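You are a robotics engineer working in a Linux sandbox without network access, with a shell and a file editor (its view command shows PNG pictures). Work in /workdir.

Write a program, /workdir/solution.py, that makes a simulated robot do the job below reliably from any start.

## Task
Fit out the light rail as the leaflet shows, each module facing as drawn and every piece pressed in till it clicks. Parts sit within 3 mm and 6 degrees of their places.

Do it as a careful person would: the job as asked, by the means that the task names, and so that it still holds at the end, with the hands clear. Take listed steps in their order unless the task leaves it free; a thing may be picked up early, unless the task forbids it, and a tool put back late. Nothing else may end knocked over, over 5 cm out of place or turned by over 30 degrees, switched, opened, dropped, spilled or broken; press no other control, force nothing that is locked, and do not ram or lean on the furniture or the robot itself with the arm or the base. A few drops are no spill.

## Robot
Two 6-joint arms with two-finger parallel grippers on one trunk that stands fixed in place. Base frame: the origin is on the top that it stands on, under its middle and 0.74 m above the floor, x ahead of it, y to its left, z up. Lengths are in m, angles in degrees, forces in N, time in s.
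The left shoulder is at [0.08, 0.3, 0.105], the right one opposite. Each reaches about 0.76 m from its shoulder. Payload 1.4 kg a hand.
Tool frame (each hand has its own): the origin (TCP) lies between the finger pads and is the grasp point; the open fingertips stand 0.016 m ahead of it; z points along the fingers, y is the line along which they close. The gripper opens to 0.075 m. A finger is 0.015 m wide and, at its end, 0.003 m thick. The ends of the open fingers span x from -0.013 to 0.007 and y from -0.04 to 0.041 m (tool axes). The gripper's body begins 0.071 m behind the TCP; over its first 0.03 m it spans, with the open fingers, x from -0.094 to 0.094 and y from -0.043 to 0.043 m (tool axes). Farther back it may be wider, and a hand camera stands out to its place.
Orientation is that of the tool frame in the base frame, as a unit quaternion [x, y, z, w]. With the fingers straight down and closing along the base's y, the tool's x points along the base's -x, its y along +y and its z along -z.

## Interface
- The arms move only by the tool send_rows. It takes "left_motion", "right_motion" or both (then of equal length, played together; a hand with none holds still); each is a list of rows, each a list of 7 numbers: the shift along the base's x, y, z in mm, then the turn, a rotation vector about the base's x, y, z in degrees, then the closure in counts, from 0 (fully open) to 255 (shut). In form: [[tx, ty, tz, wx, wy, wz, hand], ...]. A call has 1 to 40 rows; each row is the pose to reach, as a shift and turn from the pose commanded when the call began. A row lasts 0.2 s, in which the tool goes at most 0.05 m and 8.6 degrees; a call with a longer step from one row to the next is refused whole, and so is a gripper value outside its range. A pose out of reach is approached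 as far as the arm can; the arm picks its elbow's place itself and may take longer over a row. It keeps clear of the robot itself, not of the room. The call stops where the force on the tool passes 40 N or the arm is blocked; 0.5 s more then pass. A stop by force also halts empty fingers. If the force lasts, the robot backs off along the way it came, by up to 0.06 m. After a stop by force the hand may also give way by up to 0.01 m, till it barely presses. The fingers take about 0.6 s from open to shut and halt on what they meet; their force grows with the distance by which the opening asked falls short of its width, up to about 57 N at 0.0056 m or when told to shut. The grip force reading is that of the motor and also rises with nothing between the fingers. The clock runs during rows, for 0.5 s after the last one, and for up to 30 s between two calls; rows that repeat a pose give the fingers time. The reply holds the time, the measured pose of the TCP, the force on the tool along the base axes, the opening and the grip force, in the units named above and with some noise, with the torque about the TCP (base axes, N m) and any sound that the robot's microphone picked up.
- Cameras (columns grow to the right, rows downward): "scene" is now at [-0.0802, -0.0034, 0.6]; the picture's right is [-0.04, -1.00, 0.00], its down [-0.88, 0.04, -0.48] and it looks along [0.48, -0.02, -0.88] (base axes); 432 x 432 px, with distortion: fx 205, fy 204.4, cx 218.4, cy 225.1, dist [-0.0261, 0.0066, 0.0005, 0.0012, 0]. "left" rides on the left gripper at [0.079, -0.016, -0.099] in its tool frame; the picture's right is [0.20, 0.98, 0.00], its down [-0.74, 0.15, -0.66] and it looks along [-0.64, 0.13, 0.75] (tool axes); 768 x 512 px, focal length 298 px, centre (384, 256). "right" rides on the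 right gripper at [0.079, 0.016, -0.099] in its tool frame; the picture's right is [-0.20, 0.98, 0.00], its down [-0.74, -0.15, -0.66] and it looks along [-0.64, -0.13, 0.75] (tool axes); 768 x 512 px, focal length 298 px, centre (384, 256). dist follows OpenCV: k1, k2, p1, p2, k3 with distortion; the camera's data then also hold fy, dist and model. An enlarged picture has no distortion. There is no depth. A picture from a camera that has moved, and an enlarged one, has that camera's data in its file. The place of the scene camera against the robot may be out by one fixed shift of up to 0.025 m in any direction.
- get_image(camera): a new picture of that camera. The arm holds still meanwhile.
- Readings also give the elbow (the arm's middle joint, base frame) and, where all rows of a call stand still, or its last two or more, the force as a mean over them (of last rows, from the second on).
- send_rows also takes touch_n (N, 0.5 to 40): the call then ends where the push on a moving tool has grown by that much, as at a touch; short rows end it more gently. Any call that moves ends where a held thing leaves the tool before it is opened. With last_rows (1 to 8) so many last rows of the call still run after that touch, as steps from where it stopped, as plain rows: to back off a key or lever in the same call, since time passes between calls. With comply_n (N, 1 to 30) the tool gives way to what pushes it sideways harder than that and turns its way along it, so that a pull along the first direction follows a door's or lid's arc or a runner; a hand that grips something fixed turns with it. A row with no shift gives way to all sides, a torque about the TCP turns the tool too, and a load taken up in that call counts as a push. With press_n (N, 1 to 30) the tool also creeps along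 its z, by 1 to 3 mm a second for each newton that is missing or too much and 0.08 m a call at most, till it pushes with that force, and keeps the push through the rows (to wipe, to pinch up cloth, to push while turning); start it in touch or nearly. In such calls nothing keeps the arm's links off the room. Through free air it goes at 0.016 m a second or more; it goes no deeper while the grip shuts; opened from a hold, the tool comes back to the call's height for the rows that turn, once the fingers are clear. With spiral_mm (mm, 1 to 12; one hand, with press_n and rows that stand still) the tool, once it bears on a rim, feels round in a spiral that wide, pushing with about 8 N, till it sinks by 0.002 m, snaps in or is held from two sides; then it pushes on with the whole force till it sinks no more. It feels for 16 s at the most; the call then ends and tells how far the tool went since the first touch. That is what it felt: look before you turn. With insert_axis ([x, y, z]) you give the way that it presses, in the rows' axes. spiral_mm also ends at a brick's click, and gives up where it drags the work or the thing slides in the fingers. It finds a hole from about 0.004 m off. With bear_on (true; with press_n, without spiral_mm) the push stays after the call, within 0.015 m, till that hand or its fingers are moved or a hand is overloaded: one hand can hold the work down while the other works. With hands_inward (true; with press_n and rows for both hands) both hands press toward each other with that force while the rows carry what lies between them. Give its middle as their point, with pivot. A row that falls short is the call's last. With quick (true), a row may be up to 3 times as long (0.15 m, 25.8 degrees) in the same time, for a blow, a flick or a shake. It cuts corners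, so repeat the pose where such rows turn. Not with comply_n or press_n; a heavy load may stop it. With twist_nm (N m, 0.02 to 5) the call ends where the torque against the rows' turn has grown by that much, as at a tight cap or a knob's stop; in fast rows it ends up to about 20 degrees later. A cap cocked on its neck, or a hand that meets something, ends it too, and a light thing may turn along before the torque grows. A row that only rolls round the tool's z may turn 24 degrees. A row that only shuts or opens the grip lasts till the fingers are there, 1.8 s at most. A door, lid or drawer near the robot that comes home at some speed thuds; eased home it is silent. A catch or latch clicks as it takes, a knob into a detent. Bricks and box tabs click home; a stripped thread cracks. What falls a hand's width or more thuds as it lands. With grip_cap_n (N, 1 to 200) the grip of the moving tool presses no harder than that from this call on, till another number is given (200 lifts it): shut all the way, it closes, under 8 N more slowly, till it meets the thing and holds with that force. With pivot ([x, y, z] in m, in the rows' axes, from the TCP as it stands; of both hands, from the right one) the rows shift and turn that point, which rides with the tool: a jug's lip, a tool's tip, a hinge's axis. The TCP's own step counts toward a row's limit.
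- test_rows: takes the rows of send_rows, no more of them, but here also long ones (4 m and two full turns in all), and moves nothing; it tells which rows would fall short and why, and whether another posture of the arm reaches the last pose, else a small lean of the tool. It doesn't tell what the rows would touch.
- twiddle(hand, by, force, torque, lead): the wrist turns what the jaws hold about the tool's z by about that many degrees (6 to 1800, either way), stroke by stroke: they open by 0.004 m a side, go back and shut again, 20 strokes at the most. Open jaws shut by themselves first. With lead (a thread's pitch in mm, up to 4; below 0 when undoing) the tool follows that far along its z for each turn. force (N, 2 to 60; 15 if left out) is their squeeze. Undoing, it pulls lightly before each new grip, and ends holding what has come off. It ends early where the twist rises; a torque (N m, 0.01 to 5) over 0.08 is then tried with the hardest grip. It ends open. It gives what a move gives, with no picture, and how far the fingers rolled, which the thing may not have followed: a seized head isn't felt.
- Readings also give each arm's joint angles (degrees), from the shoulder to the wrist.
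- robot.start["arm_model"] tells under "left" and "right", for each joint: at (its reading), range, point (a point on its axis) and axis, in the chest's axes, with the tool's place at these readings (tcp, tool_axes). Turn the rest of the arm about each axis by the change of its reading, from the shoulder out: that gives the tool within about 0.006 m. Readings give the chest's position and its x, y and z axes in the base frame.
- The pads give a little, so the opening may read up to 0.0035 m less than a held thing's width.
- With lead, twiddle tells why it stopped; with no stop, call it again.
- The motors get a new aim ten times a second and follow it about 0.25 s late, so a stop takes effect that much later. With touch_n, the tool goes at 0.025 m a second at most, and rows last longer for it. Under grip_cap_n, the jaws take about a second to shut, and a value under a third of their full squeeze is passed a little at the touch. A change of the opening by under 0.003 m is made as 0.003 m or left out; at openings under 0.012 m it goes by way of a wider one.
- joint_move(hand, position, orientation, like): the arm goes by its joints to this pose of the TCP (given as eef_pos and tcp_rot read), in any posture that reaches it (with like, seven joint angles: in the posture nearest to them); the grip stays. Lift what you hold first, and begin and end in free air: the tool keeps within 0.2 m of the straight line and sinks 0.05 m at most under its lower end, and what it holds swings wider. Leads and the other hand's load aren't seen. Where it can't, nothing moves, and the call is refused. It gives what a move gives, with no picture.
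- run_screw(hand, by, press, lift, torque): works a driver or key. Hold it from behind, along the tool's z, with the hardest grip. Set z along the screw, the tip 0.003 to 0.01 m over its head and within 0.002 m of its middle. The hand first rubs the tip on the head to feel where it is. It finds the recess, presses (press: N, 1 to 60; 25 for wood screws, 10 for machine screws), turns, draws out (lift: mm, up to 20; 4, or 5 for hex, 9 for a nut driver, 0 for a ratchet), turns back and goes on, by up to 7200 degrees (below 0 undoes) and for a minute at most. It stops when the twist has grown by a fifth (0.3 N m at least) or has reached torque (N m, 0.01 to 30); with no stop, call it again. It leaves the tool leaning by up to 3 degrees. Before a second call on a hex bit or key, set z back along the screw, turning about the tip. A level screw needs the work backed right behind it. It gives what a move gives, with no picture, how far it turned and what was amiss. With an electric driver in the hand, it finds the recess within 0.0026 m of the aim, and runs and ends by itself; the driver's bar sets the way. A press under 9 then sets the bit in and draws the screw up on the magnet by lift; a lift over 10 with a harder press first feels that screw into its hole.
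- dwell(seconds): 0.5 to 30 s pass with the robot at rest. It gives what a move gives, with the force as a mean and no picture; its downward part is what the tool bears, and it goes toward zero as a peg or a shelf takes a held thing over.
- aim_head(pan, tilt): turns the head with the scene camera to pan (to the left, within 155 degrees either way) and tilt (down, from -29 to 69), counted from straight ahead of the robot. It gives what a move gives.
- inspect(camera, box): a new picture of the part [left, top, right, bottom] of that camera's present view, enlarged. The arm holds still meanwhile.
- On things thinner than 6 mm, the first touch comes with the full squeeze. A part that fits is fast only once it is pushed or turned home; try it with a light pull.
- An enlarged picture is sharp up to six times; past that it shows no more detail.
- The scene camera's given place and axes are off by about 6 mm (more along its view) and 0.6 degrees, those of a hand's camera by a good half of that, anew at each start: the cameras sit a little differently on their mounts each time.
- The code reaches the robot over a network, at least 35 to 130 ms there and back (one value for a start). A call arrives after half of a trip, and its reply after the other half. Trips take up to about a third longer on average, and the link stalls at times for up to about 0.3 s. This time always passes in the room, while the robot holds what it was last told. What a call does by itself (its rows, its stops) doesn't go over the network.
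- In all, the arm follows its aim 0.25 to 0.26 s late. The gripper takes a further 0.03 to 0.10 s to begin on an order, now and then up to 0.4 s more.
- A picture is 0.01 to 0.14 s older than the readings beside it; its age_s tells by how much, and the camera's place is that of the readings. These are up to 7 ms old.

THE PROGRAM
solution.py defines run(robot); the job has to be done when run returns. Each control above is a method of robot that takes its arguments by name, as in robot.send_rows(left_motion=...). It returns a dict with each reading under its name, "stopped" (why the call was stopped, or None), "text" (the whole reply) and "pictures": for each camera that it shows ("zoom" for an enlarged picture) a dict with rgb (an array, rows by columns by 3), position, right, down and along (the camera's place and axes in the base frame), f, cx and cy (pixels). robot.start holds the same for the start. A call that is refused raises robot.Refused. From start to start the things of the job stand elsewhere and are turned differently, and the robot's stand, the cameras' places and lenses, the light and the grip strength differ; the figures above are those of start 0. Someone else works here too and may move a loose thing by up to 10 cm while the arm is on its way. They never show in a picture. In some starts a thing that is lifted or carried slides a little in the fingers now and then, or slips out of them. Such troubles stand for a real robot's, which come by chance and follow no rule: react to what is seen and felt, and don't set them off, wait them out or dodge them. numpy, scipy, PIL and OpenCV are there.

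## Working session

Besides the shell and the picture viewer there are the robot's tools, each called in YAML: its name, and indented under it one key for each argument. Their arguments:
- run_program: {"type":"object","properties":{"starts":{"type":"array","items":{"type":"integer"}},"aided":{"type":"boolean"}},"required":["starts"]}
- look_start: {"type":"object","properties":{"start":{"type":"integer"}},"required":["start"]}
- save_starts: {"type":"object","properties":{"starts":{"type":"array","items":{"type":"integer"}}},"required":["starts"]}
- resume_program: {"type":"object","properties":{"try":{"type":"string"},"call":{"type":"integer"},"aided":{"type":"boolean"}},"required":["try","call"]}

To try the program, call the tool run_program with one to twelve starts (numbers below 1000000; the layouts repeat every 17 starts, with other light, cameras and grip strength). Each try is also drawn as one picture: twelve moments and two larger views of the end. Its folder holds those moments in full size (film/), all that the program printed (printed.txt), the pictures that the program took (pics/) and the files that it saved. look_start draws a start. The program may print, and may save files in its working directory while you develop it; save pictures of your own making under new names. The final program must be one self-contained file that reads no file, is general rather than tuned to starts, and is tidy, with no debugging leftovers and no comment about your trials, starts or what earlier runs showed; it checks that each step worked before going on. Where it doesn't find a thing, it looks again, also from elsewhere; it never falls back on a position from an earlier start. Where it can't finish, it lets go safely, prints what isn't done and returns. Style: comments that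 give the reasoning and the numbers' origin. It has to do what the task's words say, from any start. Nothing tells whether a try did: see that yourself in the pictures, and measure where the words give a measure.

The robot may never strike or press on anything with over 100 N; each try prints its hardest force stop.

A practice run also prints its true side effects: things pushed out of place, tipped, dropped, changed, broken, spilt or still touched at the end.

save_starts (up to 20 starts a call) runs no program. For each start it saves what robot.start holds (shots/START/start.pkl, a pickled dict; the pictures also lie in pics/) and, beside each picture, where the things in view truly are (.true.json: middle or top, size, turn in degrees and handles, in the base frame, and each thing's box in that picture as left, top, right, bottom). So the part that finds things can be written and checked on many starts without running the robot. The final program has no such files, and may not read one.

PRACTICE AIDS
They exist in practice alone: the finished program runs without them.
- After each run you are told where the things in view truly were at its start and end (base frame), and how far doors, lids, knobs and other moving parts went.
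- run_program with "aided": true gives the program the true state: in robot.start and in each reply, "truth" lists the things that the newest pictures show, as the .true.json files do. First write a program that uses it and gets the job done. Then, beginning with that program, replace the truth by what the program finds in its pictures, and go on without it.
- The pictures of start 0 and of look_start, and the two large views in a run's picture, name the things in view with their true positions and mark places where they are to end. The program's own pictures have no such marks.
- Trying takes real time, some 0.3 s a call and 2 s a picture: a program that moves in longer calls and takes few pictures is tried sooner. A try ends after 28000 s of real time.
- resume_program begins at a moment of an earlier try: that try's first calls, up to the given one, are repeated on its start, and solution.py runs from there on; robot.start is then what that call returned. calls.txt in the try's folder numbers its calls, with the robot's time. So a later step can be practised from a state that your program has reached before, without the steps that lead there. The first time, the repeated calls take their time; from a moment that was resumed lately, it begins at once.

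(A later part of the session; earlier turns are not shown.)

```bash
cd /workdir && sed -n 195,297p src/b_things.py; cat src/f_head.py src/g_find.py
```

```text
class Leaflet:
    name, colour = "leaflet", None
    up = BOARD_TOP - BOARD_FOOT
    board = pose(turn(0, -heading(up[[2, 1]])), (BOARD_FOOT + BOARD_TOP) / 2)

    def __init__(self):
        self.spot = None

    def edges(self, eye):
        e = Edges()
        for s, middle in ((-1, BOARD_FOOT), (1, BOARD_TOP)):
            across = s * BOARD_HALF * X
            e.add(line(middle - across, middle + across, 40), X, s * unit(self.up), "pale", 0.005)
            e.add(line(BOARD_FOOT + across, BOARD_TOP + across, 30), unit(self.up), s * X, "pale", 0.005)
            e.add(line(BOARD_FOOT + across, across - BOARD_FOOT, 20), Y, s * X, "pale", 0.005)
        e.add(line(-BOARD_HALF * X, BOARD_HALF * X, 40) - BOARD_FOOT, X, Y, "pale", 0.005)
        return e

    def screens(self, T):
        return self.boxes(T)[:1]

    def boxes(self, T):
        """The board, and the stand behind it as steps under the board."""
        boxes = [(T @ self.board, np.array([BOARD_HALF, 0.004, norm(self.up) / 2]))]
        for share in (0.05, 0.45, 0.85):
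            _, front, top = BOARD_FOOT + share * self.up
            half = np.array([BOARD_HALF, (-BOARD_FOOT[1] - front) / 2, top / 2])
            boxes.append((T @ shift(0, front + half[1], half[2]), half))
        return boxes


# ------------------------------------------------------------------ the robot's own shape
# Taken from pictures of the hand and the trunk. A finger is a wedge; each of its sections gives
# z, the least and the greatest x, and the thickness, in the tool's frame.

TIP = 0.016
FINGER = np.array([[TIP, -0.006, 0.006, 0.003], [0.0, -0.017, 0.007, 0.006],
                   [-0.025, -0.042, 0.008, 0.013], [-0.049, -0.088, 0.009, 0.026],
                   [-0.062, -0.094, 0.009, 0.030]])
PALM = np.array([[x, y, z] for x in (-0.094, 0.009) for y in (-0.047, 0.047)
                 for z in (-0.062, -0.085)])
FULL_OPENING = 0.075


class Fingers:
    """The outline of the fingers' ends as the hand's camera has it, fitted to many pictures."""
    name, colour = "fingers", None

    def __init__(self, opening):
        self.opening = opening

    def edges(self, eye):
        e = Edges()
        for ends, out, n in (([(5.9, 3.2, 14), (6.9, 6.7, -10)], Y, 12),       # the back
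                             ([(5.9, 0.5, 16.2), (5.9, 2, 16.2)], Z, 2),       # the tip
                             ([(4.4, 0, 16), (-5, 0, 16)], Z, 6),              # the pad's end
                             ([(-8.7, 0, 12), (-21.9, 0, -4)], -X, 8)):        # its slanted side
            for mirror in ([1, 1, 1], [1, -1, 1]):
                a, b = (np.array(ends) / 1000 + self.opening / 2 * Y) * mirror
                e.add(line(a, b, n), unit(b - a), out * mirror, "dark", 0.0012)
        return e

    def screens(self, T):
        return []


def balls(points, radius):
    return np.c_[points, np.full(len(points), radius)]


def placed(T, some):
    radii = np.broadcast_to(some[:, 3:], T.shape[:-2] + (len(some), 1))
    return np.concatenate([apply(T, some[:, :3]), radii], -1)


def hand_balls(side, opening):
    """The hand as balls (x, y, z, radius) in the tool's frame: fingers first, then its bulk."""
    fingers = []
    for z in (0.0145, 0.009, 0.002, -0.008, -0.02, -0.035, -0.056):
        low, high, thick = (np.interp(-z, -FINGER[:, 0], FINGER[:, k]) for k in (1, 2, 3))
        radius = min(thick / 2, 0.008)
        for x in np.linspace(low + radius, high - radius, 3):
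            fingers += [(x, s * (opening / 2 + thick - radius), z, radius) for s in (-1, 1)]
    y = -0.018 * SIDE[side]
    bulk = [balls([(x, y, -0.076) for x in (-0.082, -0.044, -0.006) for y in (-0.034, 0, 0.034)],
                  0.015),
            balls(line((-0.044, 0, -0.085), (-0.044, 0, -0.19), 3), 0.034),
            balls(line((-0.015, 0, -0.115), (0.08, y, -0.11), 4), 0.009),
            balls([(0.088, y, -0.11)], 0.019)]
    return np.array(fingers), np.vstack(bulk)


LINK_BALLS = [balls(line((0, 0, 0.02), (0, 0, 0.24), 10), 0.029 + 0.011 * np.linspace(-1, 1, 10) ** 2),
              np.vstack([balls([(0, 0, 0), (0.02, 0, 0.05)], 0.055),
                         balls(line((0.04, 0, 0.06), (0.27, 0, 0.06), 5), 0.043)]),
              balls([(0.04, 0, -0.03), (0.045, 0, -0.074), (0.075, 0, -0.074)], 0.037)]
TRUNK_BALLS = np.vstack([balls([(0, 0, 0.012)], 0.058), balls([(0, 0, 0.07)], 0.045),
                         balls(line((0, 0, 0.09), (-0.16, 0, 0.56), 16), 0.026)])
FOOT_BALLS = balls(line((0, 0, 0), (0.015, 0, 0.13), 3), 0.052)
FOOT_PLATE = np.array([0.04, 0.102, 0.008])
FOOT_GUARD = np.array([0.033, 0.11, 0.064])       # the robot itself keeps its hand out of this box
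# ------------------------------------------------------------------ the head

PAN_AXIS = np.array([-0.16, 0, 0.6])


class Head:
    def __init__(self, link, estimate):
        self.link, self.estimate = link, estimate
        self.lens = link.readings["pictures"]["scene"]
        # The stated errors: one shift of up to 25 mm, and the camera's seat on the head.
        self.shift_errors = estimate.add([0.012] * 3)
        self.mount_errors = estimate.add(spread([3, 3, 5], 0.4))

    def look(self, pan, elevation, half_angle):
        """An enlarged picture, centred so many degrees below the horizon."""
        tilt = min(elevation, 69)
        if norm(np.subtract(self.link.readings["head pan, tilt"], (pan, tilt))) > 0.5:
            self.link.call("aim_head", pan=float(pan), tilt=float(tilt))
        f, size = self.lens["f"], len(self.lens["rgb"])
        half = min(f * np.tan(np.radians(half_angle)), size / 2 - 12)
        row = min(self.lens["cy"] + f * np.tan(np.radians(elevation - tilt)), size - half)
        box = np.array([self.lens["cx"], row] * 2) + half * np.array([-1, -1, 1, 1])
        reply = self.link.call("inspect", camera="scene", box=box.astype(int).tolist())
        picture = Picture(reply["pictures"]["zoom"])
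        given = picture.T
        picture.camera, picture.index = self, np.r_[self.shift_errors, self.mount_errors]
        picture.model = lambda x: shift(*x[self.shift_errors]) @ given @ nudge(x[self.mount_errors])
        picture.T = picture.model(self.estimate.x)
        return picture

    def look_at(self, point, radius):
        way = point - PAN_AXIS
        out = norm(way[:2]) - 0.082          # the camera sits so far ahead of the pan axis
        return self.look(np.clip(heading(way), -150, 150), np.degrees(np.arctan2(-way[2], out)),
                         max(np.degrees(np.arctan2(radius, np.hypot(out, way[2]))), 9))

    def sweep(self):
        """Pictures that cover the bench as far as the arms reach."""
        return [self.look(*tile, 27) for tile in ((-75, 53), (-25, 53), (0, 88), (25, 53), (75, 53))]
# ------------------------------------------------------------------ finding things anywhere

CELL = 0.005
GRID = np.stack(np.broadcast_arrays(np.arange(-0.35, 0.95, CELL)[:, None],
                                    np.arange(-0.95, 0.95, CELL), 0.0), -1)
REACH = np.min([norm(GRID - foot[:3, 3]) for foot in FEET.values()], 0)     # from the nearer arm's foot


def from_above(pictures, colour, height):
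    """A colour's map, laid on a level plane; not a number where no picture shows that plane."""
    maps = np.array([picture.read(colour, GRID + height * Z) for picture in pictures])
    seen = np.isfinite(maps).sum(0)
    return (np.nansum(maps, 0) / np.where(seen, seen, np.nan)).astype(np.float32)


def on_grid(grid_map, P):
    return sample(grid_map, (P[..., 1::-1] - GRID[0, 0, 1::-1]) / CELL)


def smoothed(grid_map, size):
    return cv2.blur(np.nan_to_num(grid_map), (round(size / CELL),) * 2)


def bench_map(pictures):
    """1 on the bench top, which is convex. The thin blue legs of other benches are left out."""
    blue = (smoothed(from_above(pictures, "bench", 0), 0.06) > 0.85).astype(np.uint8)
    _, labels, stats, _ = cv2.connectedComponentsWithStats(cv2.dilate(blue, np.ones((33, 33))))
    top = cv2.dilate(blue * (labels == 1 + np.argmax(stats[1:, cv2.CC_STAT_AREA])), np.ones((9, 9)))
    return cv2.fillConvexPoly(np.zeros(blue.shape, np.float32), cv2.convexHull(cv2.findNonZero(top)), 1)


def guess_leaflet(pictures):
    """The pose at which the board and its foot cover the most paper and the least bench and floor."""
    draw = np.random.default_rng(0)
    views = []
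    for picture in pictures:
        uv = draw.uniform(1, len(picture.rgb) - 2, (2500, 2))
        rays = np.c_[(uv - picture.centre) / picture.f, np.ones(len(uv))] @ picture.T[:3, :3].T
        r, g, b = sample(picture.rgb, uv).T
        views.append((picture.eye, rays, sample(picture.map("bench"), uv), b / (r + 5),
                      (np.minimum(r, g) > 80) & (g > 0.8 * r)))
    # The floor is a yellower white than the paper, and there is more of it.
    floor = np.nanmedian(np.concatenate([tint[bright & (bench < 0.1)] for _, _, bench, tint, bright in views]))
    worths = [np.nan_to_num(bright * (1 - bench) * (2 * ramp(tint / floor, 1.08, 1.2) - 1) - bench)
              for _, _, bench, tint, bright in views]
    sheets = (Leaflet.board @ pose(turn(0, 90)), norm(Leaflet.up) / 2), (np.eye(4), -BOARD_FOOT[1])

    def score(poses, _=None, step=1):
        total = 0
        for (eye, rays, *_), worth in zip(views, worths):
            k = np.flatnonzero(abs(worth) > 0.3)[::step]
            hit = False
            for sheet, half in sheets:
                T = inv(poses @ sheet).astype(np.float32)
                start, way = apply(T, eye[None].astype(np.float32)), T[:, :3, :3] @ rays[k].T.astype(np.float32)
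                far = -start[..., 2] / (way[:, 2] + 1e-9)
                hit = hit | ((far > 0) & (abs(start[..., 0] + far * way[:, 0]) < BOARD_HALF)
                             & (abs(start[..., 1] + far * way[:, 1]) < half))
            total += step * (hit @ worth[k])
        return total

    spots = GRID[::9, ::9].reshape(-1, 3)
    spots = spots[on_grid(smoothed(from_above(pictures, "bench", 0), 0.5), spots) > 0.05]
    tried = []
    for yaw in range(0, 360, 15):
        poses = flat(spots[:, 0], spots[:, 1], yaw)
        scores = score(poses, step=6)
        tried.append((scores.max(), poses[np.argmax(scores)]))
    tried.sort(key=lambda entry: -entry[0])
    found = np.array([evolve(lambda poses, _: score(poses, step=2) / 4, T, variance([25, 25, 6], [0.01, 0.01, 7]), variance(60, 25))
                      for _, T in tried[:8]])
    scores = score(found)
    trace(2, "leaflet", floor, [(round(s), round(heading(T[:3, 0]))) for s, T in zip(scores, found)])
    return found[np.argmax(scores)] if scores.max() > 40 else None


def guess_rail(pictures, rail, blockers):
    """First a strip of copper and white with bench on both sides, then the pattern along it."""
    copper, white, bench = (from_above(pictures, c, FLOOR) for c in ("copper", "white", "bench"))
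    copper, white = smoothed(copper, 0.02), smoothed(white, 0.02)
    strip = np.sqrt(np.minimum(copper, 0.25) * white) * ramp(smoothed(bench, 0.12), 0.1, 0.3)
    seeds = GRID.reshape(-1, 3)[np.argsort(-strip.ravel())[:240:4]]
    poses = flat(seeds[:, :1], seeds[:, 1:2], np.arange(0, 180, 2)).reshape(-1, 1, 4, 4)
    poses = (poses @ pose(t=np.outer(np.arange(-0.18, 0.19, 0.03), X))).reshape(-1, 4, 4)
    middle = apply(poses, line(-0.19 * X, 0.19 * X, 16))
    score = np.nansum(on_grid(strip, middle) - 0.3 * on_grid(bench, middle), 1)
    T = poses[np.argmax(score)]
    views = [(picture, visible_edges(rail, T, picture, blockers)) for picture in pictures]
    views = [view for view in views if likeness(*view, T[None])[1][0] > 20]

    def match(poses, progress):
        blur = round(1.2 * (1 - progress))
        return sum(likeness(*view, poses, blur)[0] for view in views)

    # The camera's unknown height shows as a shift of the rail along the line of sight.
    ray = T[:3, 3] - pictures[0].eye
    found = [evolve(match, T @ shift(x) @ pose(t=T[:3, :3].T @ ray / ray[2] * z),
                    variance([15, 4, 2], [0.2, 0.2, 1.2]), variance(3, 1))
             for x in (-0.04, 0, 0.04) for z in (-0.02, 0, 0.02)] if views else []
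    if not found:
        return None
    found = np.array(found)
    trace(2, "rail", score.max(), match(found, 1))
    return found[np.argmax(match(found, 1))]


def blobs(pictures, part, known):
    """Middles of patches of the part's colour and size that have bench all around them, the
    likeliest first, each with the picture that shows it. Known things count neither way."""
    ring = (abs(norm(np.mgrid[-13:14, -13:14].T) * CELL - 0.056) < 0.008).astype(np.float32)
    found = []
    for picture in pictures:
        covered = np.zeros_like(picture.hidden)
        for T, half in known:
            picture.fill_box(covered, T, half + 0.003)
        uv = picture.pixels(GRID + 0.015 * Z)
        colour, bench = (sample(np.where(covered, np.nan, picture.map(c)), uv) for c in (part.colour, "bench"))
        around, seen = (cv2.filter2D(np.nan_to_num(m), -1, ring / ring.sum()) for m in (bench, 1 + 0 * bench))
        score = smoothed(colour, 0.025 if part.is_cap else 0.045) * ramp(around / (seen + 0.08), 0.45, 0.85)
        peaks = (score == cv2.dilate(score, np.ones((7, 7)))) & (score > 0.1) & (REACH < 0.8)
        found += [(value, point + 0.015 * Z, picture) for value, point in zip(score[peaks], GRID[peaks])]
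    kept = []
    for value, point, picture in sorted(found, key=lambda entry: -entry[0]):
        if all(norm(point - other) > 0.03 for other, *_ in kept):
            kept.append((point, picture, value))
    return kept


def match_part(picture, part, faces, middle, blockers, radius=0.012):
    """The best of the poses in which the part can lie near there, and how well it matches (0 to 1)."""
    steps = np.linspace(-radius, radius, 7)
    offsets = pose(t=np.stack(np.broadcast_arrays(steps[:, None], steps, 0), -1).reshape(-1, 3))
    blur = round(0.0015 * picture.f / norm(middle - picture.eye))
    tried = []
    for face in faces:
        for yaw in range(0, 180 if part.is_cap else 360, 15):
            T = part.resting(face, *middle[:2], yaw)
            edges = visible_edges(part, T, picture, blockers)
            total, count = likeness(picture, edges, offsets @ T, blur)
            tried.append(((total / (count + 15)).max(), (offsets @ T)[np.argmax(total / (count + 15))], face))
    results = []
    for _ in range(4 + len(faces)):
        _, T, face = max(tried, key=lambda entry: entry[0])
        tried = [entry for entry in tried if norm(gap(entry[1], T)[3:]) > np.radians(35)] or tried
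        cover = variance(abs(face.T @ [3, 3, 1]), abs(face.T @ [0.3, 0.3, 8]))
        fit = Fit([picture], part, search(picture, part, T, cover, blockers), cover, blockers)
        total, count = likeness(picture, visible_edges(part, fit.T, picture, blockers), fit.T[None])
        quality = fit.share * total[0] / (count[0] + 15)
        if face is not part.faces()[0]:         # then the face that is up is a plain one
            up = face.T @ Z * part.half + np.mgrid[-2:3, -2:3, :1].reshape(3, -1).T @ face * part.half / 3
            quality *= 0.9 * (1 - np.nanmean(np.r_[0, 1 - picture.read(part.colour, apply(fit.T, up))]))
        results.append((quality, part.laid_flat(fit.T)))
    trace(2, "match", part.name, [(round(float(v), 2), round(heading(T[:3, 1]))) for v, T in results])
    return max(results, key=lambda result: result[0])
```

```bash
cd /workdir && cat src/h_room.py src/i_plan.py
```

```text
# ------------------------------------------------------------------ keeping clear

def box_distance(P, T, half):
    beyond = abs(apply(inv(T), P)) - half
    return norm(np.maximum(beyond, 0)) + np.minimum(beyond.max(-1), 0)


def ball_distance(some, others):
    P, Q = some[..., :3], np.swapaxes(others[..., :3], -1, -2)
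    squares = (P ** 2).sum(-1)[..., None] - 2 * P @ Q + (Q ** 2).sum(-2)[..., None, :]
    return (np.sqrt(abs(squares)) - others[..., None, :, 3]).min(-1, initial=1)


def padded_hand(side, opening):
    """With a margin: 1.5 mm for the fingers, 4 mm for the bulk, whose place is less well known."""
    fingers, bulk = hand_balls(side, opening)
    return np.vstack([bulk + [0, 0, 0, 0.004], fingers + [0, 0, 0, 0.0015]])


class Room:
    """All that one arm has to keep clear of while the other is parked, but for some things."""

    def __init__(self, world, arm, *but):
        self.arm, self.foot, self.bench = arm, arm.foot, world.bench
        self.boxes = world.boxes(*but) + [(each.foot, FOOT_PLATE) for each in world.arms]
        other = world.other(arm)
        self.balls = np.vstack([TRUNK_BALLS + [0, 0, 0, 0.005],
                                other.balls(other.parked, FULL_OPENING) + [0, 0, 0, 0.015]])

    def clearance(self, q, opening, load=None, bench=True):
        """Metres to spare in each posture of a stack. A load is given as balls in the tool's frame."""
        frames, hand = arm_frames(self.foot, q), padded_hand(self.arm.side, opening)
        hand = placed(frames[-1], hand if load is None else np.vstack([hand, load]))
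        links = [placed(T, some + [0, 0, 0, 0.002]) for T, some in zip(frames, LINK_BALLS)]
        body = np.concatenate([hand, *links], 1)
        points = body[..., :3].reshape(-1, 3)
        near = points[:, 2] + (0 if bench else 1)
        for T, half in self.boxes:
            k = norm(points - T[:3, 3]) < norm(half) + 0.09
            near[k] = np.minimum(near[k], box_distance(points[k], T, half))
        others = self.balls[(abs(self.balls[:, :3] - np.clip(self.balls[:, :3], points.min(0), points.max(0)))
                             < 0.12).all(1)]
        near = np.minimum(near.reshape(body.shape[:2]), ball_distance(body, others))
        foot = np.broadcast_to(placed(self.foot, FOOT_BALLS), (len(q), 3, 4))
        own = np.minimum(ball_distance(hand, np.concatenate([links[0][:, ::2], foot], 1)),
                         box_distance(hand[..., :3], self.foot, FOOT_GUARD)) - hand[..., 3]
        return np.minimum((near - body[..., 3]).min(1), own.min(1))

    def route(self, start, goal, opening, load=None):
        """Corners of a way in joint space, or None. Either end may first draw up toward the parked
        posture. The way should be short and keep 30 mm clear, since a moving arm cuts corners;
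        a load should stay over the bench."""
        def drawn_up(q):
            return [q + share * [0, 1, 1, 1, 1, 0] * (PARKED - q) for share in np.array([0, 0.15, 0.3, 0.6, 1])[:, None]]

        def leg(a, b):
            q = np.linspace(a, b, 2 + int(abs(b - a).max() / 2.5))
            spare = self.clearance(q, opening, load)
            risk = 10 * ramp(spare, 0.03, 0) ** 2
            if load is not None:
                risk += 10 * (1 - np.nan_to_num(on_grid(self.bench, forward(self.foot, q)[:, :3, 3])))
            return abs(b - a).max() * (1 + risk.mean()) if spare.min() > least else np.inf

        least = min(0.004, self.clearance(np.array([start, goal]), opening, load).min() - 0.002)
        firsts, lasts = drawn_up(start), drawn_up(goal)
        draw = np.random.default_rng(0)
        for _ in range(6):
            firsts = [(cost, q) for q in firsts if (cost := leg(start, q)) < np.inf][:8]
            lasts = [(cost, q) for q in lasts if (cost := leg(q, goal)) < np.inf][:8]
            ways = [(a + b + leg(p, q), [p, q, goal]) for a, p in firsts for b, q in lasts]
            cost, corners = min(ways, key=lambda way: way[0], default=(np.inf, None))
            if cost < np.inf:
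                return corners
            # Round the trunk or the leaflet, other corners are needed.
            firsts, lasts = (np.clip(drawn_up(q)[1] + [25, 15, 15, 20, 15, 25] * draw.normal(size=(30, 6)),
                                     LOWEST + 5, HIGHEST - 5) for q in (start, goal))
        return None
# ------------------------------------------------------------------ choosing grasps
# The wrist rolls only 118 degrees each way, the hand can tilt only so far before it meets the
# bench, and each arm reaches only part of it. So a part may have to be put down and taken anew:
# to turn it, to stand it up, to fetch it nearer or to pass it to the other arm.

PAD = 0.008           # the middle of the pads, ahead of the TCP
INSET = 0.004         # how far inside a part's edge that middle goes: the tips then clear the rail
SPARE = 0.016         # opening beyond a part's width
SEAT_SPARE = 0.008    # the same for letting go in the rail, beside which others may lie
HOVER = 0.05


class Grasps:
    """All the ways to take a part: the tool's poses in its frame, and the widths held. If the part
    is in a hand, that grasp comes last."""

    def __init__(self, part):
        poses = []
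        for k in range(3 if part.is_cap else 2):          # never across a module's button
            u, v, across = np.eye(3)[[k - 2, k - 1, k]]
            for out in (a * u + b * v for a in (-1, 0, 1) for b in (-1, 0, 1) if a or b):
                for tilt in range(-50, 51, 5):
                    z = turn(k, tilt) @ unit(-out)
                    poses += [pose(np.c_[np.cross(y, z), y, z], out * (part.half - INSET) - PAD * z)
                              for y in (across, -across)]
        if isinstance(part.spot, Hold):
            poses.append(inv(part.spot.in_tool()))
        self.poses = np.array(poses)
        across, pads = abs(self.poses[:, :3, 1]).round(), apply(self.poses, [PAD * Z])[:, 0]
        self.widths = 2 * across @ part.half
        self.openings = np.minimum(self.widths + SPARE, FULL_OPENING)
        # A corner is a poorer hold than the middle of an edge, and can't be pressed straight in.
        corner = (abs(pads) > part.half / 2).sum(1) > 1
        self.costs = 0.4 * corner + 0.2 * (1 - across[:, 1])
        self.seats = (across[:, 1] == 1) & ~corner & (pads[:, 2] > 0) & (-self.poses[:, 2, 2] > np.cos(np.radians(38)))


def hover(T, straight_up=False):
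    """The pose from which a tool pose is approached: half way between above and behind it."""
    way = Z if straight_up else unit(Z - T[..., :3, 2])
    return pose(T[..., :3, :3], T[..., :3, 3] + HOVER * way)


def tightness(spare):
    return np.where(spare > 0, 1.5 * ramp(spare, 0.01, 0) ** 2, np.inf)


def bench_costs(T):
    """What speaks against these tool poses anywhere on the bench: tilt, and nearness to its top."""
    hand = placed(T, padded_hand("left", 0.05))
    spare = np.where(abs(T[:, 2, 1]) < 0.6, (hand[..., 2] - hand[..., 3]).min(-1), 0)
    return tightness(spare - 0.002) + np.arccos(np.clip(-T[:, 2, 2], -1, 1)) ** 2


def reach_costs(arm, T, least, straight_up=False):
    """What speaks against them for an arm: joints near their limits, and a nearly straight elbow,
    with which a millimetre of reach is degrees of the joints and their play is hard to foresee."""
    q = inverse(arm.foot, T)
    left = np.minimum(arm.slack(q), arm.slack(inverse(arm.foot, hover(T, straight_up))))
    return np.where(left > least, ramp(left, 22, 0) ** 2 + 3 * ramp(q[..., 2], 55, 21) ** 2, np.inf)


class Move:
    """One carry: an arm takes the part by a grasp and brings it to its seat or to a pose."""

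    def __init__(self, planner, column, goal, seats, cost):
        a, g = divmod(column, len(planner.grasps.poses))
        self.part, self.arm = planner.part, planner.world.arms[a]
        self.grasp, self.width = planner.grasps.poses[g], planner.grasps.widths[g]
        self.opening, self.goal, self.seats, self.cost = planner.grasps.openings[g], goal, seats, cost


class Planner:
    """Costs are tables with a row for each arm and a column for each grasp."""

    def __init__(self, world, part, *ignored):
        self.world, self.part, self.grasps = world, part, Grasps(part)
        self.rooms = [Room(world, arm, part, *ignored) for arm in world.arms]

    def checked(self, T, least, allowed=True, seated=False):
        """The costs of having the tool at the poses T, one for each grasp, with all that is near.
        Every joint has to stay so many degrees from its limits."""
        table = np.tile(np.where(allowed, bench_costs(T), np.inf), (2, 1))
        openings = self.grasps.widths + SEAT_SPARE if seated else self.grasps.openings
        for side, tool in self.part.failures:
            off = gap(tool, T)
            table[list(SIDE).index(side)] += 1.6 * (norm(off[:, :3]) < 0.03) * ramp(norm(off[:, 3:]), 0.5, 0)
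        for costs, room in zip(table, self.rooms):
            k = costs < np.inf
            costs[k] += reach_costs(room.arm, T[k], least, seated)
            for opening in set(openings):
                k = (costs < np.inf) & (openings == opening)
                if k.any():
                    low, high = T[k], hover(T[k], seated)
                    q = inverse(room.foot, np.vstack([low, low + (high - low) / 3, high]))
                    costs[k] += tightness(room.clearance(q, opening, bench=False).reshape(3, -1).min(0))
        return table

    def seat_costs(self):
        """A cap goes in either way round."""
        seat = self.world.rail.spot.T @ self.part.seat()
        self.seats = np.array([seat, seat @ pose(turn(2, 180))][:1 + self.part.is_cap])
        return np.array([self.checked(seat @ self.grasps.poses, 5, self.grasps.seats, True)
                         for seat in self.seats])

    def set_down(self, face):
        """For each grasp, the part's pose when it is let go to lie on this face, and the cost of
        its lean. Where the hand would meet the bench, the part stands on an edge and tips over
        by half the angle at most from which it would fall the other way."""
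        part, G = self.part, self.grasps.poses
        poses, costs = np.tile(part.resting(face, 0, 0, 0), (len(G), 1, 1)), np.full(len(G), np.inf)
        axis, leans = G[:, :3, 1] @ face.T, np.full(len(G), np.inf)
        tipping = np.degrees(np.arctan2(abs(np.cross(axis, Z) @ face) @ part.half, abs(face[2]) @ part.half))
        for lean in (24, -24, 16, -16, 8, -8, 0):
            R = Rotation.from_rotvec(lean * axis, degrees=True).as_matrix() @ face
            T = pose(R, np.outer(part.lowest(R), Z))
            cost = bench_costs(T @ G) + (abs(lean) / 16)
            k = (cost < costs) & (abs(axis[:, 2]) < 0.1) & (abs(lean) <= tipping / 2)
            poses[k], costs[k], leans[k] = T[k], cost[k], abs(lean) / 16
        return poses, costs, leans

    def free_spots(self):
        points = GRID[::12, ::12].reshape(-1, 3)
        points = points[on_grid(smoothed(self.world.bench, 0.14), points) > 0.95]
        reach = on_grid(REACH.astype(np.float32), points)
        points = points[(reach > 0.17) & (reach < 0.52) & (norm(points) > 0.13)]
        for T, half in self.rooms[0].boxes:
            points = points[box_distance(points + 0.02 * Z, T, half) > 0.055]
        return points

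    def take_costs(self):
        spot = self.part.spot
        if isinstance(spot, Hold):
            table = np.full((2, len(self.grasps.poses)), np.inf)
            table[self.world.arms.index(spot.arm), -1] = 0
            return table
        return self.checked(spot.T @ self.grasps.poses, 1) + self.grasps.costs

    def plan(self):
        """The first move of the cheapest way to the part's seat, or None."""
        take, seating = self.take_costs(), self.seat_costs()
        direct = (take + seating).reshape(len(seating), -1)
        if direct.min() > 3.5 and take.min() < np.inf and seating.min() < np.inf:
            move = self.by_way_of_bench(take, seating.min(0))
            if move and move.cost < direct.min():
                return move
        seat, column = np.unravel_index(np.argmin(direct), direct.shape)
        return Move(self, column, self.seats[seat], True, direct.min()) if direct.min() < np.inf else None

    def by_way_of_bench(self, take, seating):
        """Value iteration over the free spots. They are first costed by reach alone; only those on
        the best way are checked against what is near, until that way holds up."""
        part, grasps, points = self.part, self.grasps, self.free_spots()
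        if not len(points):
            return None
        up = part.spot.T[2, :3]
        # Nothing is laid on its top, which would press a module's button.
        faces = [UPRIGHT] + [face for face in (*ON_END, *ON_SIDE) if face[2] @ up > 0.4 or up[2] < -0.4]
        spots = flat(points[:, :1], points[:, 1:2], np.arange(0, 360, 30)).reshape(-1, 1, 4, 4)
        stations, puts, takes = [], [], []
        for face in faces:
            leaning, costs, leans = self.set_down(face)
            stations += [(spot[0], leaning, leans) for spot in spots]
            put = np.full((len(spots), 2, len(costs)), np.inf, np.float32)
            k = np.flatnonzero(costs < np.inf)
            for a, room in enumerate(self.rooms):
                near = np.flatnonzero(norm(spots[:, 0, :3, 3] - room.foot[:3, 3]) < 0.58)
                put[near[:, None], a, k] = costs[k] + reach_costs(room.arm, spots[near] @ (leaning @ grasps.poses)[k], 7)
            puts.append(put + 2.3)
            takes.append(put + np.where(leans == 0, grasps.costs + 0.3, np.inf))
        puts, takes, verified = np.vstack(puts), np.vstack(takes), set()
        useful = ((takes < np.inf).any(0) | (take < np.inf)).ravel()
        puts, takes = (table.reshape(len(stations), -1)[:, useful] for table in (puts, takes))
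        take, columns = take.ravel()[useful], np.flatnonzero(useful)
        for _ in range(150):
            holding, lying_costs = [seating.ravel()[useful]], []
            for _ in range(4):
                lying_costs.append((takes + holding[-1]).min(1))
                holding.append((puts + lying_costs[-1][:, None]).min(0))
                if min((take + costs).min() for costs in holding[1:]) < 3 * len(holding):
                    break
            stops = 1 + np.argmin([(take + costs).min() for costs in holding[1:]])
            first = g = np.argmin(take + holding[stops])
            cost, way = take[g] + holding[stops][g], []
            if cost == np.inf:
                return None
            for n in reversed(range(stops)):
                way.append(np.argmin(puts[:, g] + lying_costs[n]))
                g = np.argmin(takes[way[-1]] + holding[n])
            if verified.issuperset(way):
                spot, leaning, _ = stations[way[0]]
                trace(2, "way", stops, len(verified), round(cost, 1))
                return Move(self, columns[first], spot @ leaning[columns[first] % len(leaning)], False, cost)
            for s in set(way) - verified:
                spot, leaning, leans = stations[s]
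                put = self.checked(spot @ leaning @ grasps.poses, 7, leans < np.inf) + leans
                puts[s] = put.ravel()[useful] + 2
                takes[s] = (put + np.where(leans == 0, grasps.costs, np.inf)).ravel()[useful]
                verified.add(s)
        return None
```

```bash
cd /workdir && cat src/k_world.py
```

```text
# ------------------------------------------------------------------ the world

class World:
    """The robot, the things, and what is known of where they are."""

    def __init__(self, robot):
        self.link, self.estimate = Link(robot), Estimate()
        self.head = Head(self.link, self.estimate)
        self.arms = [Arm(self.link, self.estimate, side) for side in SIDE]
        self.parts = [Part(*entry) for entry in BUILD]
        self.rail, self.leaflet = Rail(self.parts), Leaflet()
        self.bench = None

    def other(self, arm):
        return self.arms[arm is self.arms[0]]

    def where(self, thing):
        if thing in self.rail.fitted():
            return self.rail.spot.T @ thing.in_rail
        return thing.spot.T if thing.spot else None

    def boxes(self, *but):
        return [box for thing in (*self.parts, self.rail, self.leaflet)
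                if thing not in but and self.where(thing) is not None
                for box in thing.boxes(self.where(thing))]

    def held(self, arm):
        return next((part for part in self.parts if isinstance(part.spot, Hold) and part.spot.arm is arm), None)

    def missing(self):
        return [part for part in self.parts if self.where(part) is None]

    # -------------------------------------------------------------- moving about

    def go(self, arm, q):
        """Takes an arm to these joint angles by a clear way, with the other arm out of it."""
        if abs(q - arm.q).max() < 2:
            return
        if abs(q - arm.parked).max() > 0:
            self.park(self.other(arm))
        part = self.held(arm)
        load = part.balls(part.spot.in_tool()) if part else None
        corners = Room(self, arm, part).route(arm.q, q, arm.opening, load)
        if corners is None:
            raise Setback(f"the {arm.side} arm has no clear way")
        arm.travel(corners)

    def park(self, *arms):
        for arm in arms:
            self.go(arm, arm.parked)

    def viewpoint(self, point, distance, facing=Z, cone=70):
        """The arm and the joint angles for a good view of a point from about this way, within so
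        many degrees, and from that distance or as near as can be."""
        draw, best = np.random.default_rng(0), (None, None, np.inf)
        ways = unit(draw.normal(size=(6000, 3)) * cone / 70 + facing + 0.7 * Z * cone / 70)
        ways = ways[(ways[:, 2] > 0.45) & (ways @ facing > np.cos(np.radians(cone)))]
        far = distance * np.exp(draw.uniform(0, 1.2, len(ways)))
        right = unit(np.cross(ways, draw.normal(size=ways.shape)))
        # The fingers fill the lower half of the picture, so the point goes in the upper one.
        cameras = (pose(np.stack([right, np.cross(right, ways), -ways], -1), point + far[:, None] * ways)
                   @ pose(turn(0, -20)))
        hiding = [box for box in self.boxes() if box_distance(point, *box) > 0.002]
        for arm in self.arms:
            q = inverse(arm.foot, cameras @ inv(arm.mount))
            costs = 2 * np.log(far / distance) - np.log(ways @ facing) + abs(q - arm.q).max(1) / 300
            costs += 0.5 * (abs(self.other(arm).q - self.other(arm).parked).max() > 2)
            k = np.flatnonzero(arm.slack(q) > 4)
            k = k[np.argsort(costs[k])[:150]]
            if len(k):
                room = Room(self, arm)
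                k = k[room.clearance(q[k], arm.opening) > 0.035]
            for n in k:
                sight_line = np.c_[line(point, cameras[n, :3, 3], 30), np.zeros(30)]
                near = point + 0.012 * CORNERS * [1, 1, 0.3] + 0.008 * facing
                if (costs[n] < best[2] and not behind(near, cameras[n, :3, 3], hiding).any() and
                        ball_distance(sight_line, np.vstack([room.balls, placed(arm.foot, FOOT_BALLS)])).min() > 0.01):
                    best = arm, q[n], costs[n]
        return best[:2]

    def view(self, *target):
        """A hand's picture of a point, or None."""
        arm, q = self.viewpoint(*target)
        if arm:
            self.go(arm, q)
            return self.look(arm)

    # -------------------------------------------------------------- looking

    def masked(self, picture):
        """Blanks out the robot, with a margin for what is still unknown of the camera's place."""
        shift_doubt = self.estimate.cover[self.head.shift_errors, self.head.shift_errors].max() ** 0.5
        margin = 0.004 + shift_doubt * (picture.camera is self.head)
        picture.hide_balls(TRUNK_BALLS, margin)
        for arm in self.arms:
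            body = arm.balls(arm.q, arm.opening)
            picture.hide_balls(body[(norm(body[:, :3] - picture.eye) > 0.21) | (picture.camera is not arm)], margin)
            picture.fill_box(picture.hidden, arm.foot, FOOT_PLATE + [margin, margin, 0])
        if self.rail.spot:
            T, half = self.rail.boxes(self.rail.spot.T)[0]
            for x in np.linspace(-0.9, 0.9, 10) * half[0]:
                picture.fill_box(picture.rail, T @ shift(x), half * [0.1, 1, 1] + 0.002)
        return picture

    def look(self, arm):
        return self.masked(arm.look())

    def sweep(self):
        return [self.masked(picture) for picture in self.head.sweep()]

    def sight(self, picture, thing, **options):
        """A surprise may be due to a part's having shifted, and else to the arm's errors."""
        hiding = self.boxes(thing, *self.rail.fitted() if thing is self.rail else ())
        # An edge that lies close beside a held part's outline would be taken for that.
        hiding += [(part.spot.T, part.half + 0.002) for part in map(self.held, self.arms) if part not in (None, thing)]
        changes = thing.spot.shifts() if thing in self.parts else [(thing.spot.index, 0)]
        if picture.camera in self.arms and isinstance(thing.spot, Spot):
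            index, sigma = changes[-1]
            changes.append((np.r_[index, picture.camera.joint_errors], np.r_[sigma + 0 * index, [0.8] * 6]))
        return sight(self.estimate, picture, thing, hiding, changes, **options)

    def lose(self, part):
        part.last_seen, part.spot, part.sought = part.spot.T[:3, 3], None, False

    def find_top(self, part):
        """Turns a cap's frame so that the ribs are on its top. They are on one of two opposite
        faces, and are sought till they are seen, or else are on the one that isn't seen plain.
        Tells whether either face could be seen."""
        flips = [np.eye(4), pose(turn(1, 180))]
        sides = [(flip, unit((part.spot.T @ flip)[:3, :3] @ (Z + 0.8 * s * X))) for flip in flips for s in (-1, 1)]
        plain = None
        for flip, facing in sorted(sides, key=lambda side: -side[1][2]):
            if facing[2] > -0.1 and flip is not plain:
                picture = self.view(apply(part.spot.T @ flip, part.half * Z), 0.14, facing, 28)
                if picture is None:
                    continue
                self.confirm(picture, part)
                close = self.masked(picture.camera.look_at(part.spot.T[:3, 3], 0.035))
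                verdict = ribbed(close, part.spot.T @ flip, self.boxes(part))
                if verdict:
                    break
                plain = plain if verdict is None else flip
        else:
            if plain is None:
                return False
            flip = plain @ flips[1]
        part.spot.first, part.top_known = part.spot.first @ flip, True
        return True

    def confirm(self, picture, part):
        """Looks whether a loose part lies as expected. If not, it is sought in the same picture."""
        if not self.sight(picture, part):
            self.lose(part)
            self.find_parts([picture], fallen=True)
            raise Setback(f"the {part.name} isn't where it was")

    def confirm_way(self, picture, part):
        """From afar, a module is easily taken for one that lies the other way round."""
        if part.is_cap:
            return
        flips = [np.eye(4)] + [pose(turn(axis, 180)) for axis in range(3)]
        fits = [Fit([picture], part, part.spot.T @ flip, variance(1, 1), self.boxes(part), reaches=(2.5, 1.5))
                for flip in flips]
        evidence = [fit.count - fit.misses for fit in fits]
        trace(2, "ways", evidence)
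        if max(evidence) > evidence[0] + 15:
            part.spot.first = part.spot.first @ flips[np.argmax(evidence)]
            raise Setback(f"the {part.name} lies the other way round")

    def confirm_around(self, picture, point, *but):
        """Someone may have moved a part from nearby into the hand's way. That shows as bare bench
        where the part was."""
        for part in self.parts:
            if part not in but and isinstance(part.spot, Spot) and norm(part.spot.T[:3, 3] - point) < 0.2:
                P = apply(part.spot.T, 0.6 * part.half * CORNERS)
                bench = picture.read("bench", P)[~behind(P, picture.eye, self.boxes(part))]
                if np.nansum(bench) > 1.5:
                    self.confirm(picture, part)

    def refind(self, part):
        """Searches for a part: round where it was last, then all over the bench."""
        def views():
            near = part.last_seen
            self.park(*self.arms)
            yield [self.masked(self.head.look_at(near, 0.2))]
            picture = self.view(near * [1, 1, 0], 0.25)
            yield [picture] if picture else []
            self.park(*self.arms)
            pictures = self.sweep()
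            yield pictures
            yield from self.lookouts(pictures)

        part.sought = True
        for pictures in [] if part.spot else views():
            self.find_parts(pictures, fallen=True)
            if part.spot:
                break
        if not part.spot:
            raise Setback(f"the {part.name} can't be found")

    def lookouts(self, pictures):
        """Yields views from high up, first those that show the most of what the pictures don't.
        The hands stay above the leaflet's top, so these are safe before anything is known."""
        points = GRID[::4, ::4][(self.bench * (REACH < 0.75))[::4, ::4] > 0] + 0.015 * Z
        choices = [(arm, arm.parked + [swing * SIDE[arm.side], 0, 0, 0, 0, roll])
                   for arm in self.arms for swing in range(-140, 61, 40) for roll in (-100, 0, 100)]
        choices = [(arm, q) for arm, q in choices if Room(self, arm).clearance(q[None], FULL_OPENING) > 0.01]
        unseen, near = np.ones(len(points)), 0.004 * CORNERS[::2] / 0.2

        def shown(arm, q):
            camera = forward(arm.foot, q) @ arm.mount
            x, y, z = apply(inv(camera), points).T
            clear = (abs(x) < 1.1 * z) & (y < 0) & (y > -0.75 * z) & ~behind(points, camera[:3, 3], self.boxes())
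            return (clear * unseen / np.maximum(z, 0.4) ** 2).sum()

        for _ in range(10):
            for picture in pictures:
                unseen *= np.where(np.isfinite(picture.read("bench", points[:, None] + near)).all(1)
                                   & ~behind(points, picture.eye, self.leaflet.boxes(self.leaflet.spot.T) if self.leaflet.spot else []), 0.1, 1)
            arm, q = choices.pop(np.argmax([shown(*choice) for choice in choices]))
            self.go(arm, q)
            pictures = [self.look(arm)]
            yield pictures

    def survey(self):
        """Finds the leaflet, the rail and the parts."""
        # The arms hide other parts of the bench once they are up. They rise within their own
        # planes and draw back as they do, so they meet nothing.
        pictures = self.sweep()
        for arm in self.arms:
            arm.travel([np.r_[arm.q[0], arm.parked[1:]], arm.parked])
        pictures += self.sweep()
        self.bench = bench_map(pictures)
        for views in itertools.chain([pictures], self.lookouts(pictures)):
            if not self.leaflet.spot:
                self.find_leaflet(views)
            if not self.rail.spot:
                self.find_rail(views)
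            if self.leaflet.spot and self.rail.spot:
                break
        if not self.rail.spot:
            raise Setback("the rail can't be found")
        for picture in pictures if self.leaflet.spot else []:
            self.sight(picture, self.leaflet, frame=Leaflet.board)
        self.find_parts(pictures)
        self.calibrate()
        for views in self.lookouts(pictures) if self.missing() else []:
            self.find_parts(views)
            if not self.missing():
                break
        self.find_arrow()

    def find_leaflet(self, pictures):
        T = guess_leaflet(pictures)
        if T is not None:
            self.leaflet.spot = Spot(self.estimate, flat(*T[:2, 3], heading(T[:3, 0])), 25, 4)

    def find_rail(self, pictures):
        T = guess_rail(pictures, self.rail, self.boxes())
        if T is None:
            return
        self.rail.spot = Spot(self.estimate, flat(*T[:2, 3], heading(T[:3, 0])), 50, 3)
        shown = [likeness(picture, visible_edges(self.rail, T, picture, self.boxes(self.rail)), T[None])[1][0]
                 for picture in pictures]
        best = pictures[np.argmax(shown)]
        if not self.sight(best, self.rail, guess=T, cover=variance([4, 3, 4], [1, 0.7, 0.7])):
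            self.rail.spot = None

    def calibrate(self):
        """Each hand looks at the rail from high up, which shows its joints' errors, and then at the
        leaflet if the arm's links come near that."""
        for arm in self.arms:
            high = np.array([arm.parked + [swing * SIDE[arm.side], 0, 0, 0, 0, roll]
                             for swing in range(-130, 31, 10) for roll in range(-105, 106, 15)])
            high = high[Room(self, arm).clearance(high, FULL_OPENING) > 0.015]
            eyes = inv(forward(arm.foot, high) @ arm.mount)
            targets = [(self.rail, np.eye(4), line(-0.21 * X, 0.21 * X, 15))]
            if self.leaflet.spot and norm(self.leaflet.spot.T[:3, 3] - arm.foot[:3, 3]) < 0.45:
                targets.append((self.leaflet, Leaflet.board, self.leaflet.edges(None).table()["at"]))
            tried, mount_known = np.zeros(len(high)), False
            for thing, frame, points in targets:
                x, y, z = apply(eyes, apply(thing.spot.T, points)).T
                shown = ((abs(x) < 1.1 * z) & (y < -0.05 * z) & (y > -0.75 * z)) / np.maximum(z, 0.3)
                sightings = []
                while sum(sightings) < 2 and len(sightings) < 4:
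                    q = high[np.argmax(shown.sum(0) * (1 - tried))]
                    tried = np.maximum(tried, ramp(abs(high - q).max(1), 100, 0) * 0.7)
                    self.go(arm, q)
                    mount_known = mount_known or arm.sight_fingers()
                    sightings.append(self.sight(self.look(arm), thing, frame=frame))
                    trace(2 if sightings[-1] else 1, "calibrate", arm.side, thing.name, q, sightings)

    def find_arrow(self):
        """Turns the rail's frame so that the yellow arrow is where that frame has it. The bare wall
        mirrors the blue bench, so the label is the only warm patch on it."""
        label = np.array([(x, LABEL[0, 1], z) for x in np.linspace(*LABEL[:, 0], 9) for z in (0.005, 0.008, 0.011)])
        warmth = {}
        for distance in (0.2, 0.13, 0.3):
            for way in (0, 180):
                T = self.rail.spot.T @ pose(turn(2, way))
                picture = self.view(apply(T, LABEL.mean(0)), distance, -T[:3, 1])
                if picture and self.sight(picture, self.rail, frame=pose(t=turn(2, way) @ LABEL.mean(0))):
                    P = apply(self.rail.spot.T @ pose(turn(2, way)), label)
                    close = self.masked(picture.camera.look_at(P.mean(0), 0.04))
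                    values = close.read("warm", P)[~behind(P, close.eye, self.boxes(self.rail))]
                    if np.isfinite(values).sum() > 12:
                        warmth[way] = np.nanmean(values)
                trace(1, "arrow", warmth)
                if max(warmth.values(), default=0) > 0.6:
                    break
            if max(warmth.values(), default=0) > 0.4 or (len(warmth) == 1 and min(warmth.values()) < 0.1):
                break
        if not warmth:
            raise Setback("the rail's arrow can't be seen")
        if warmth.get(180, 0.25) > warmth.get(0, 0.25):
            self.rail.spot.first = self.rail.spot.first @ pose(turn(2, 180))

    def find_parts(self, pictures, fallen=False):
        """Looks closely at patches that may be missing parts. The white, grey and dark ones can be
        taken for each other at a glance, so they come last and the best matches are taken first."""
        for picture in pictures:
            picture.T = picture.model(self.estimate.x)
        closer = []
        for neutral in (False, True):
            parts = [part for part in self.missing() if (part.colour in ("white", "grey", "dark")) == neutral]
            matches = []
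            for part in {part.colour: part for part in parts}.values():
                patches = [patch for patch in blobs(pictures, part, self.boxes()) if on_grid(self.bench, patch[0][None])[0] > 0]
                for point, picture, value in patches[:4]:
                    if value < 0.5 * patches[0][2]:
                        break
                    close = next((close for at, close in closer if norm(at - point) < 0.02), None)
                    if close is None:
                        close = self.masked(picture.camera.look_at(point, 0.07))
                        closer.append((point, close))
                    faces = part.faces()[:None if fallen else 1]
                    matches.append((*match_part(close, part, faces, point, self.boxes()), close, part.colour))
            trace(2, "matches", [(round(m[0], 2), m[3], m[1] is not None and m[1][:2, 3].round(2).tolist()) for m in matches])
            for quality, T, close, colour in sorted(matches, key=lambda match: -match[0]):
                part = next((part for part in self.missing() if part.colour == colour), None)
                if part and quality > 0.3 and min(box_distance(T[:3, 3], *box) for box in self.boxes()) > 0.005:
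                    part.spot, part.top_known = Spot(self.estimate, T), not part.is_cap
                    if not self.sight(close, part, cover=variance(3, 3)):
                        part.spot = None
```

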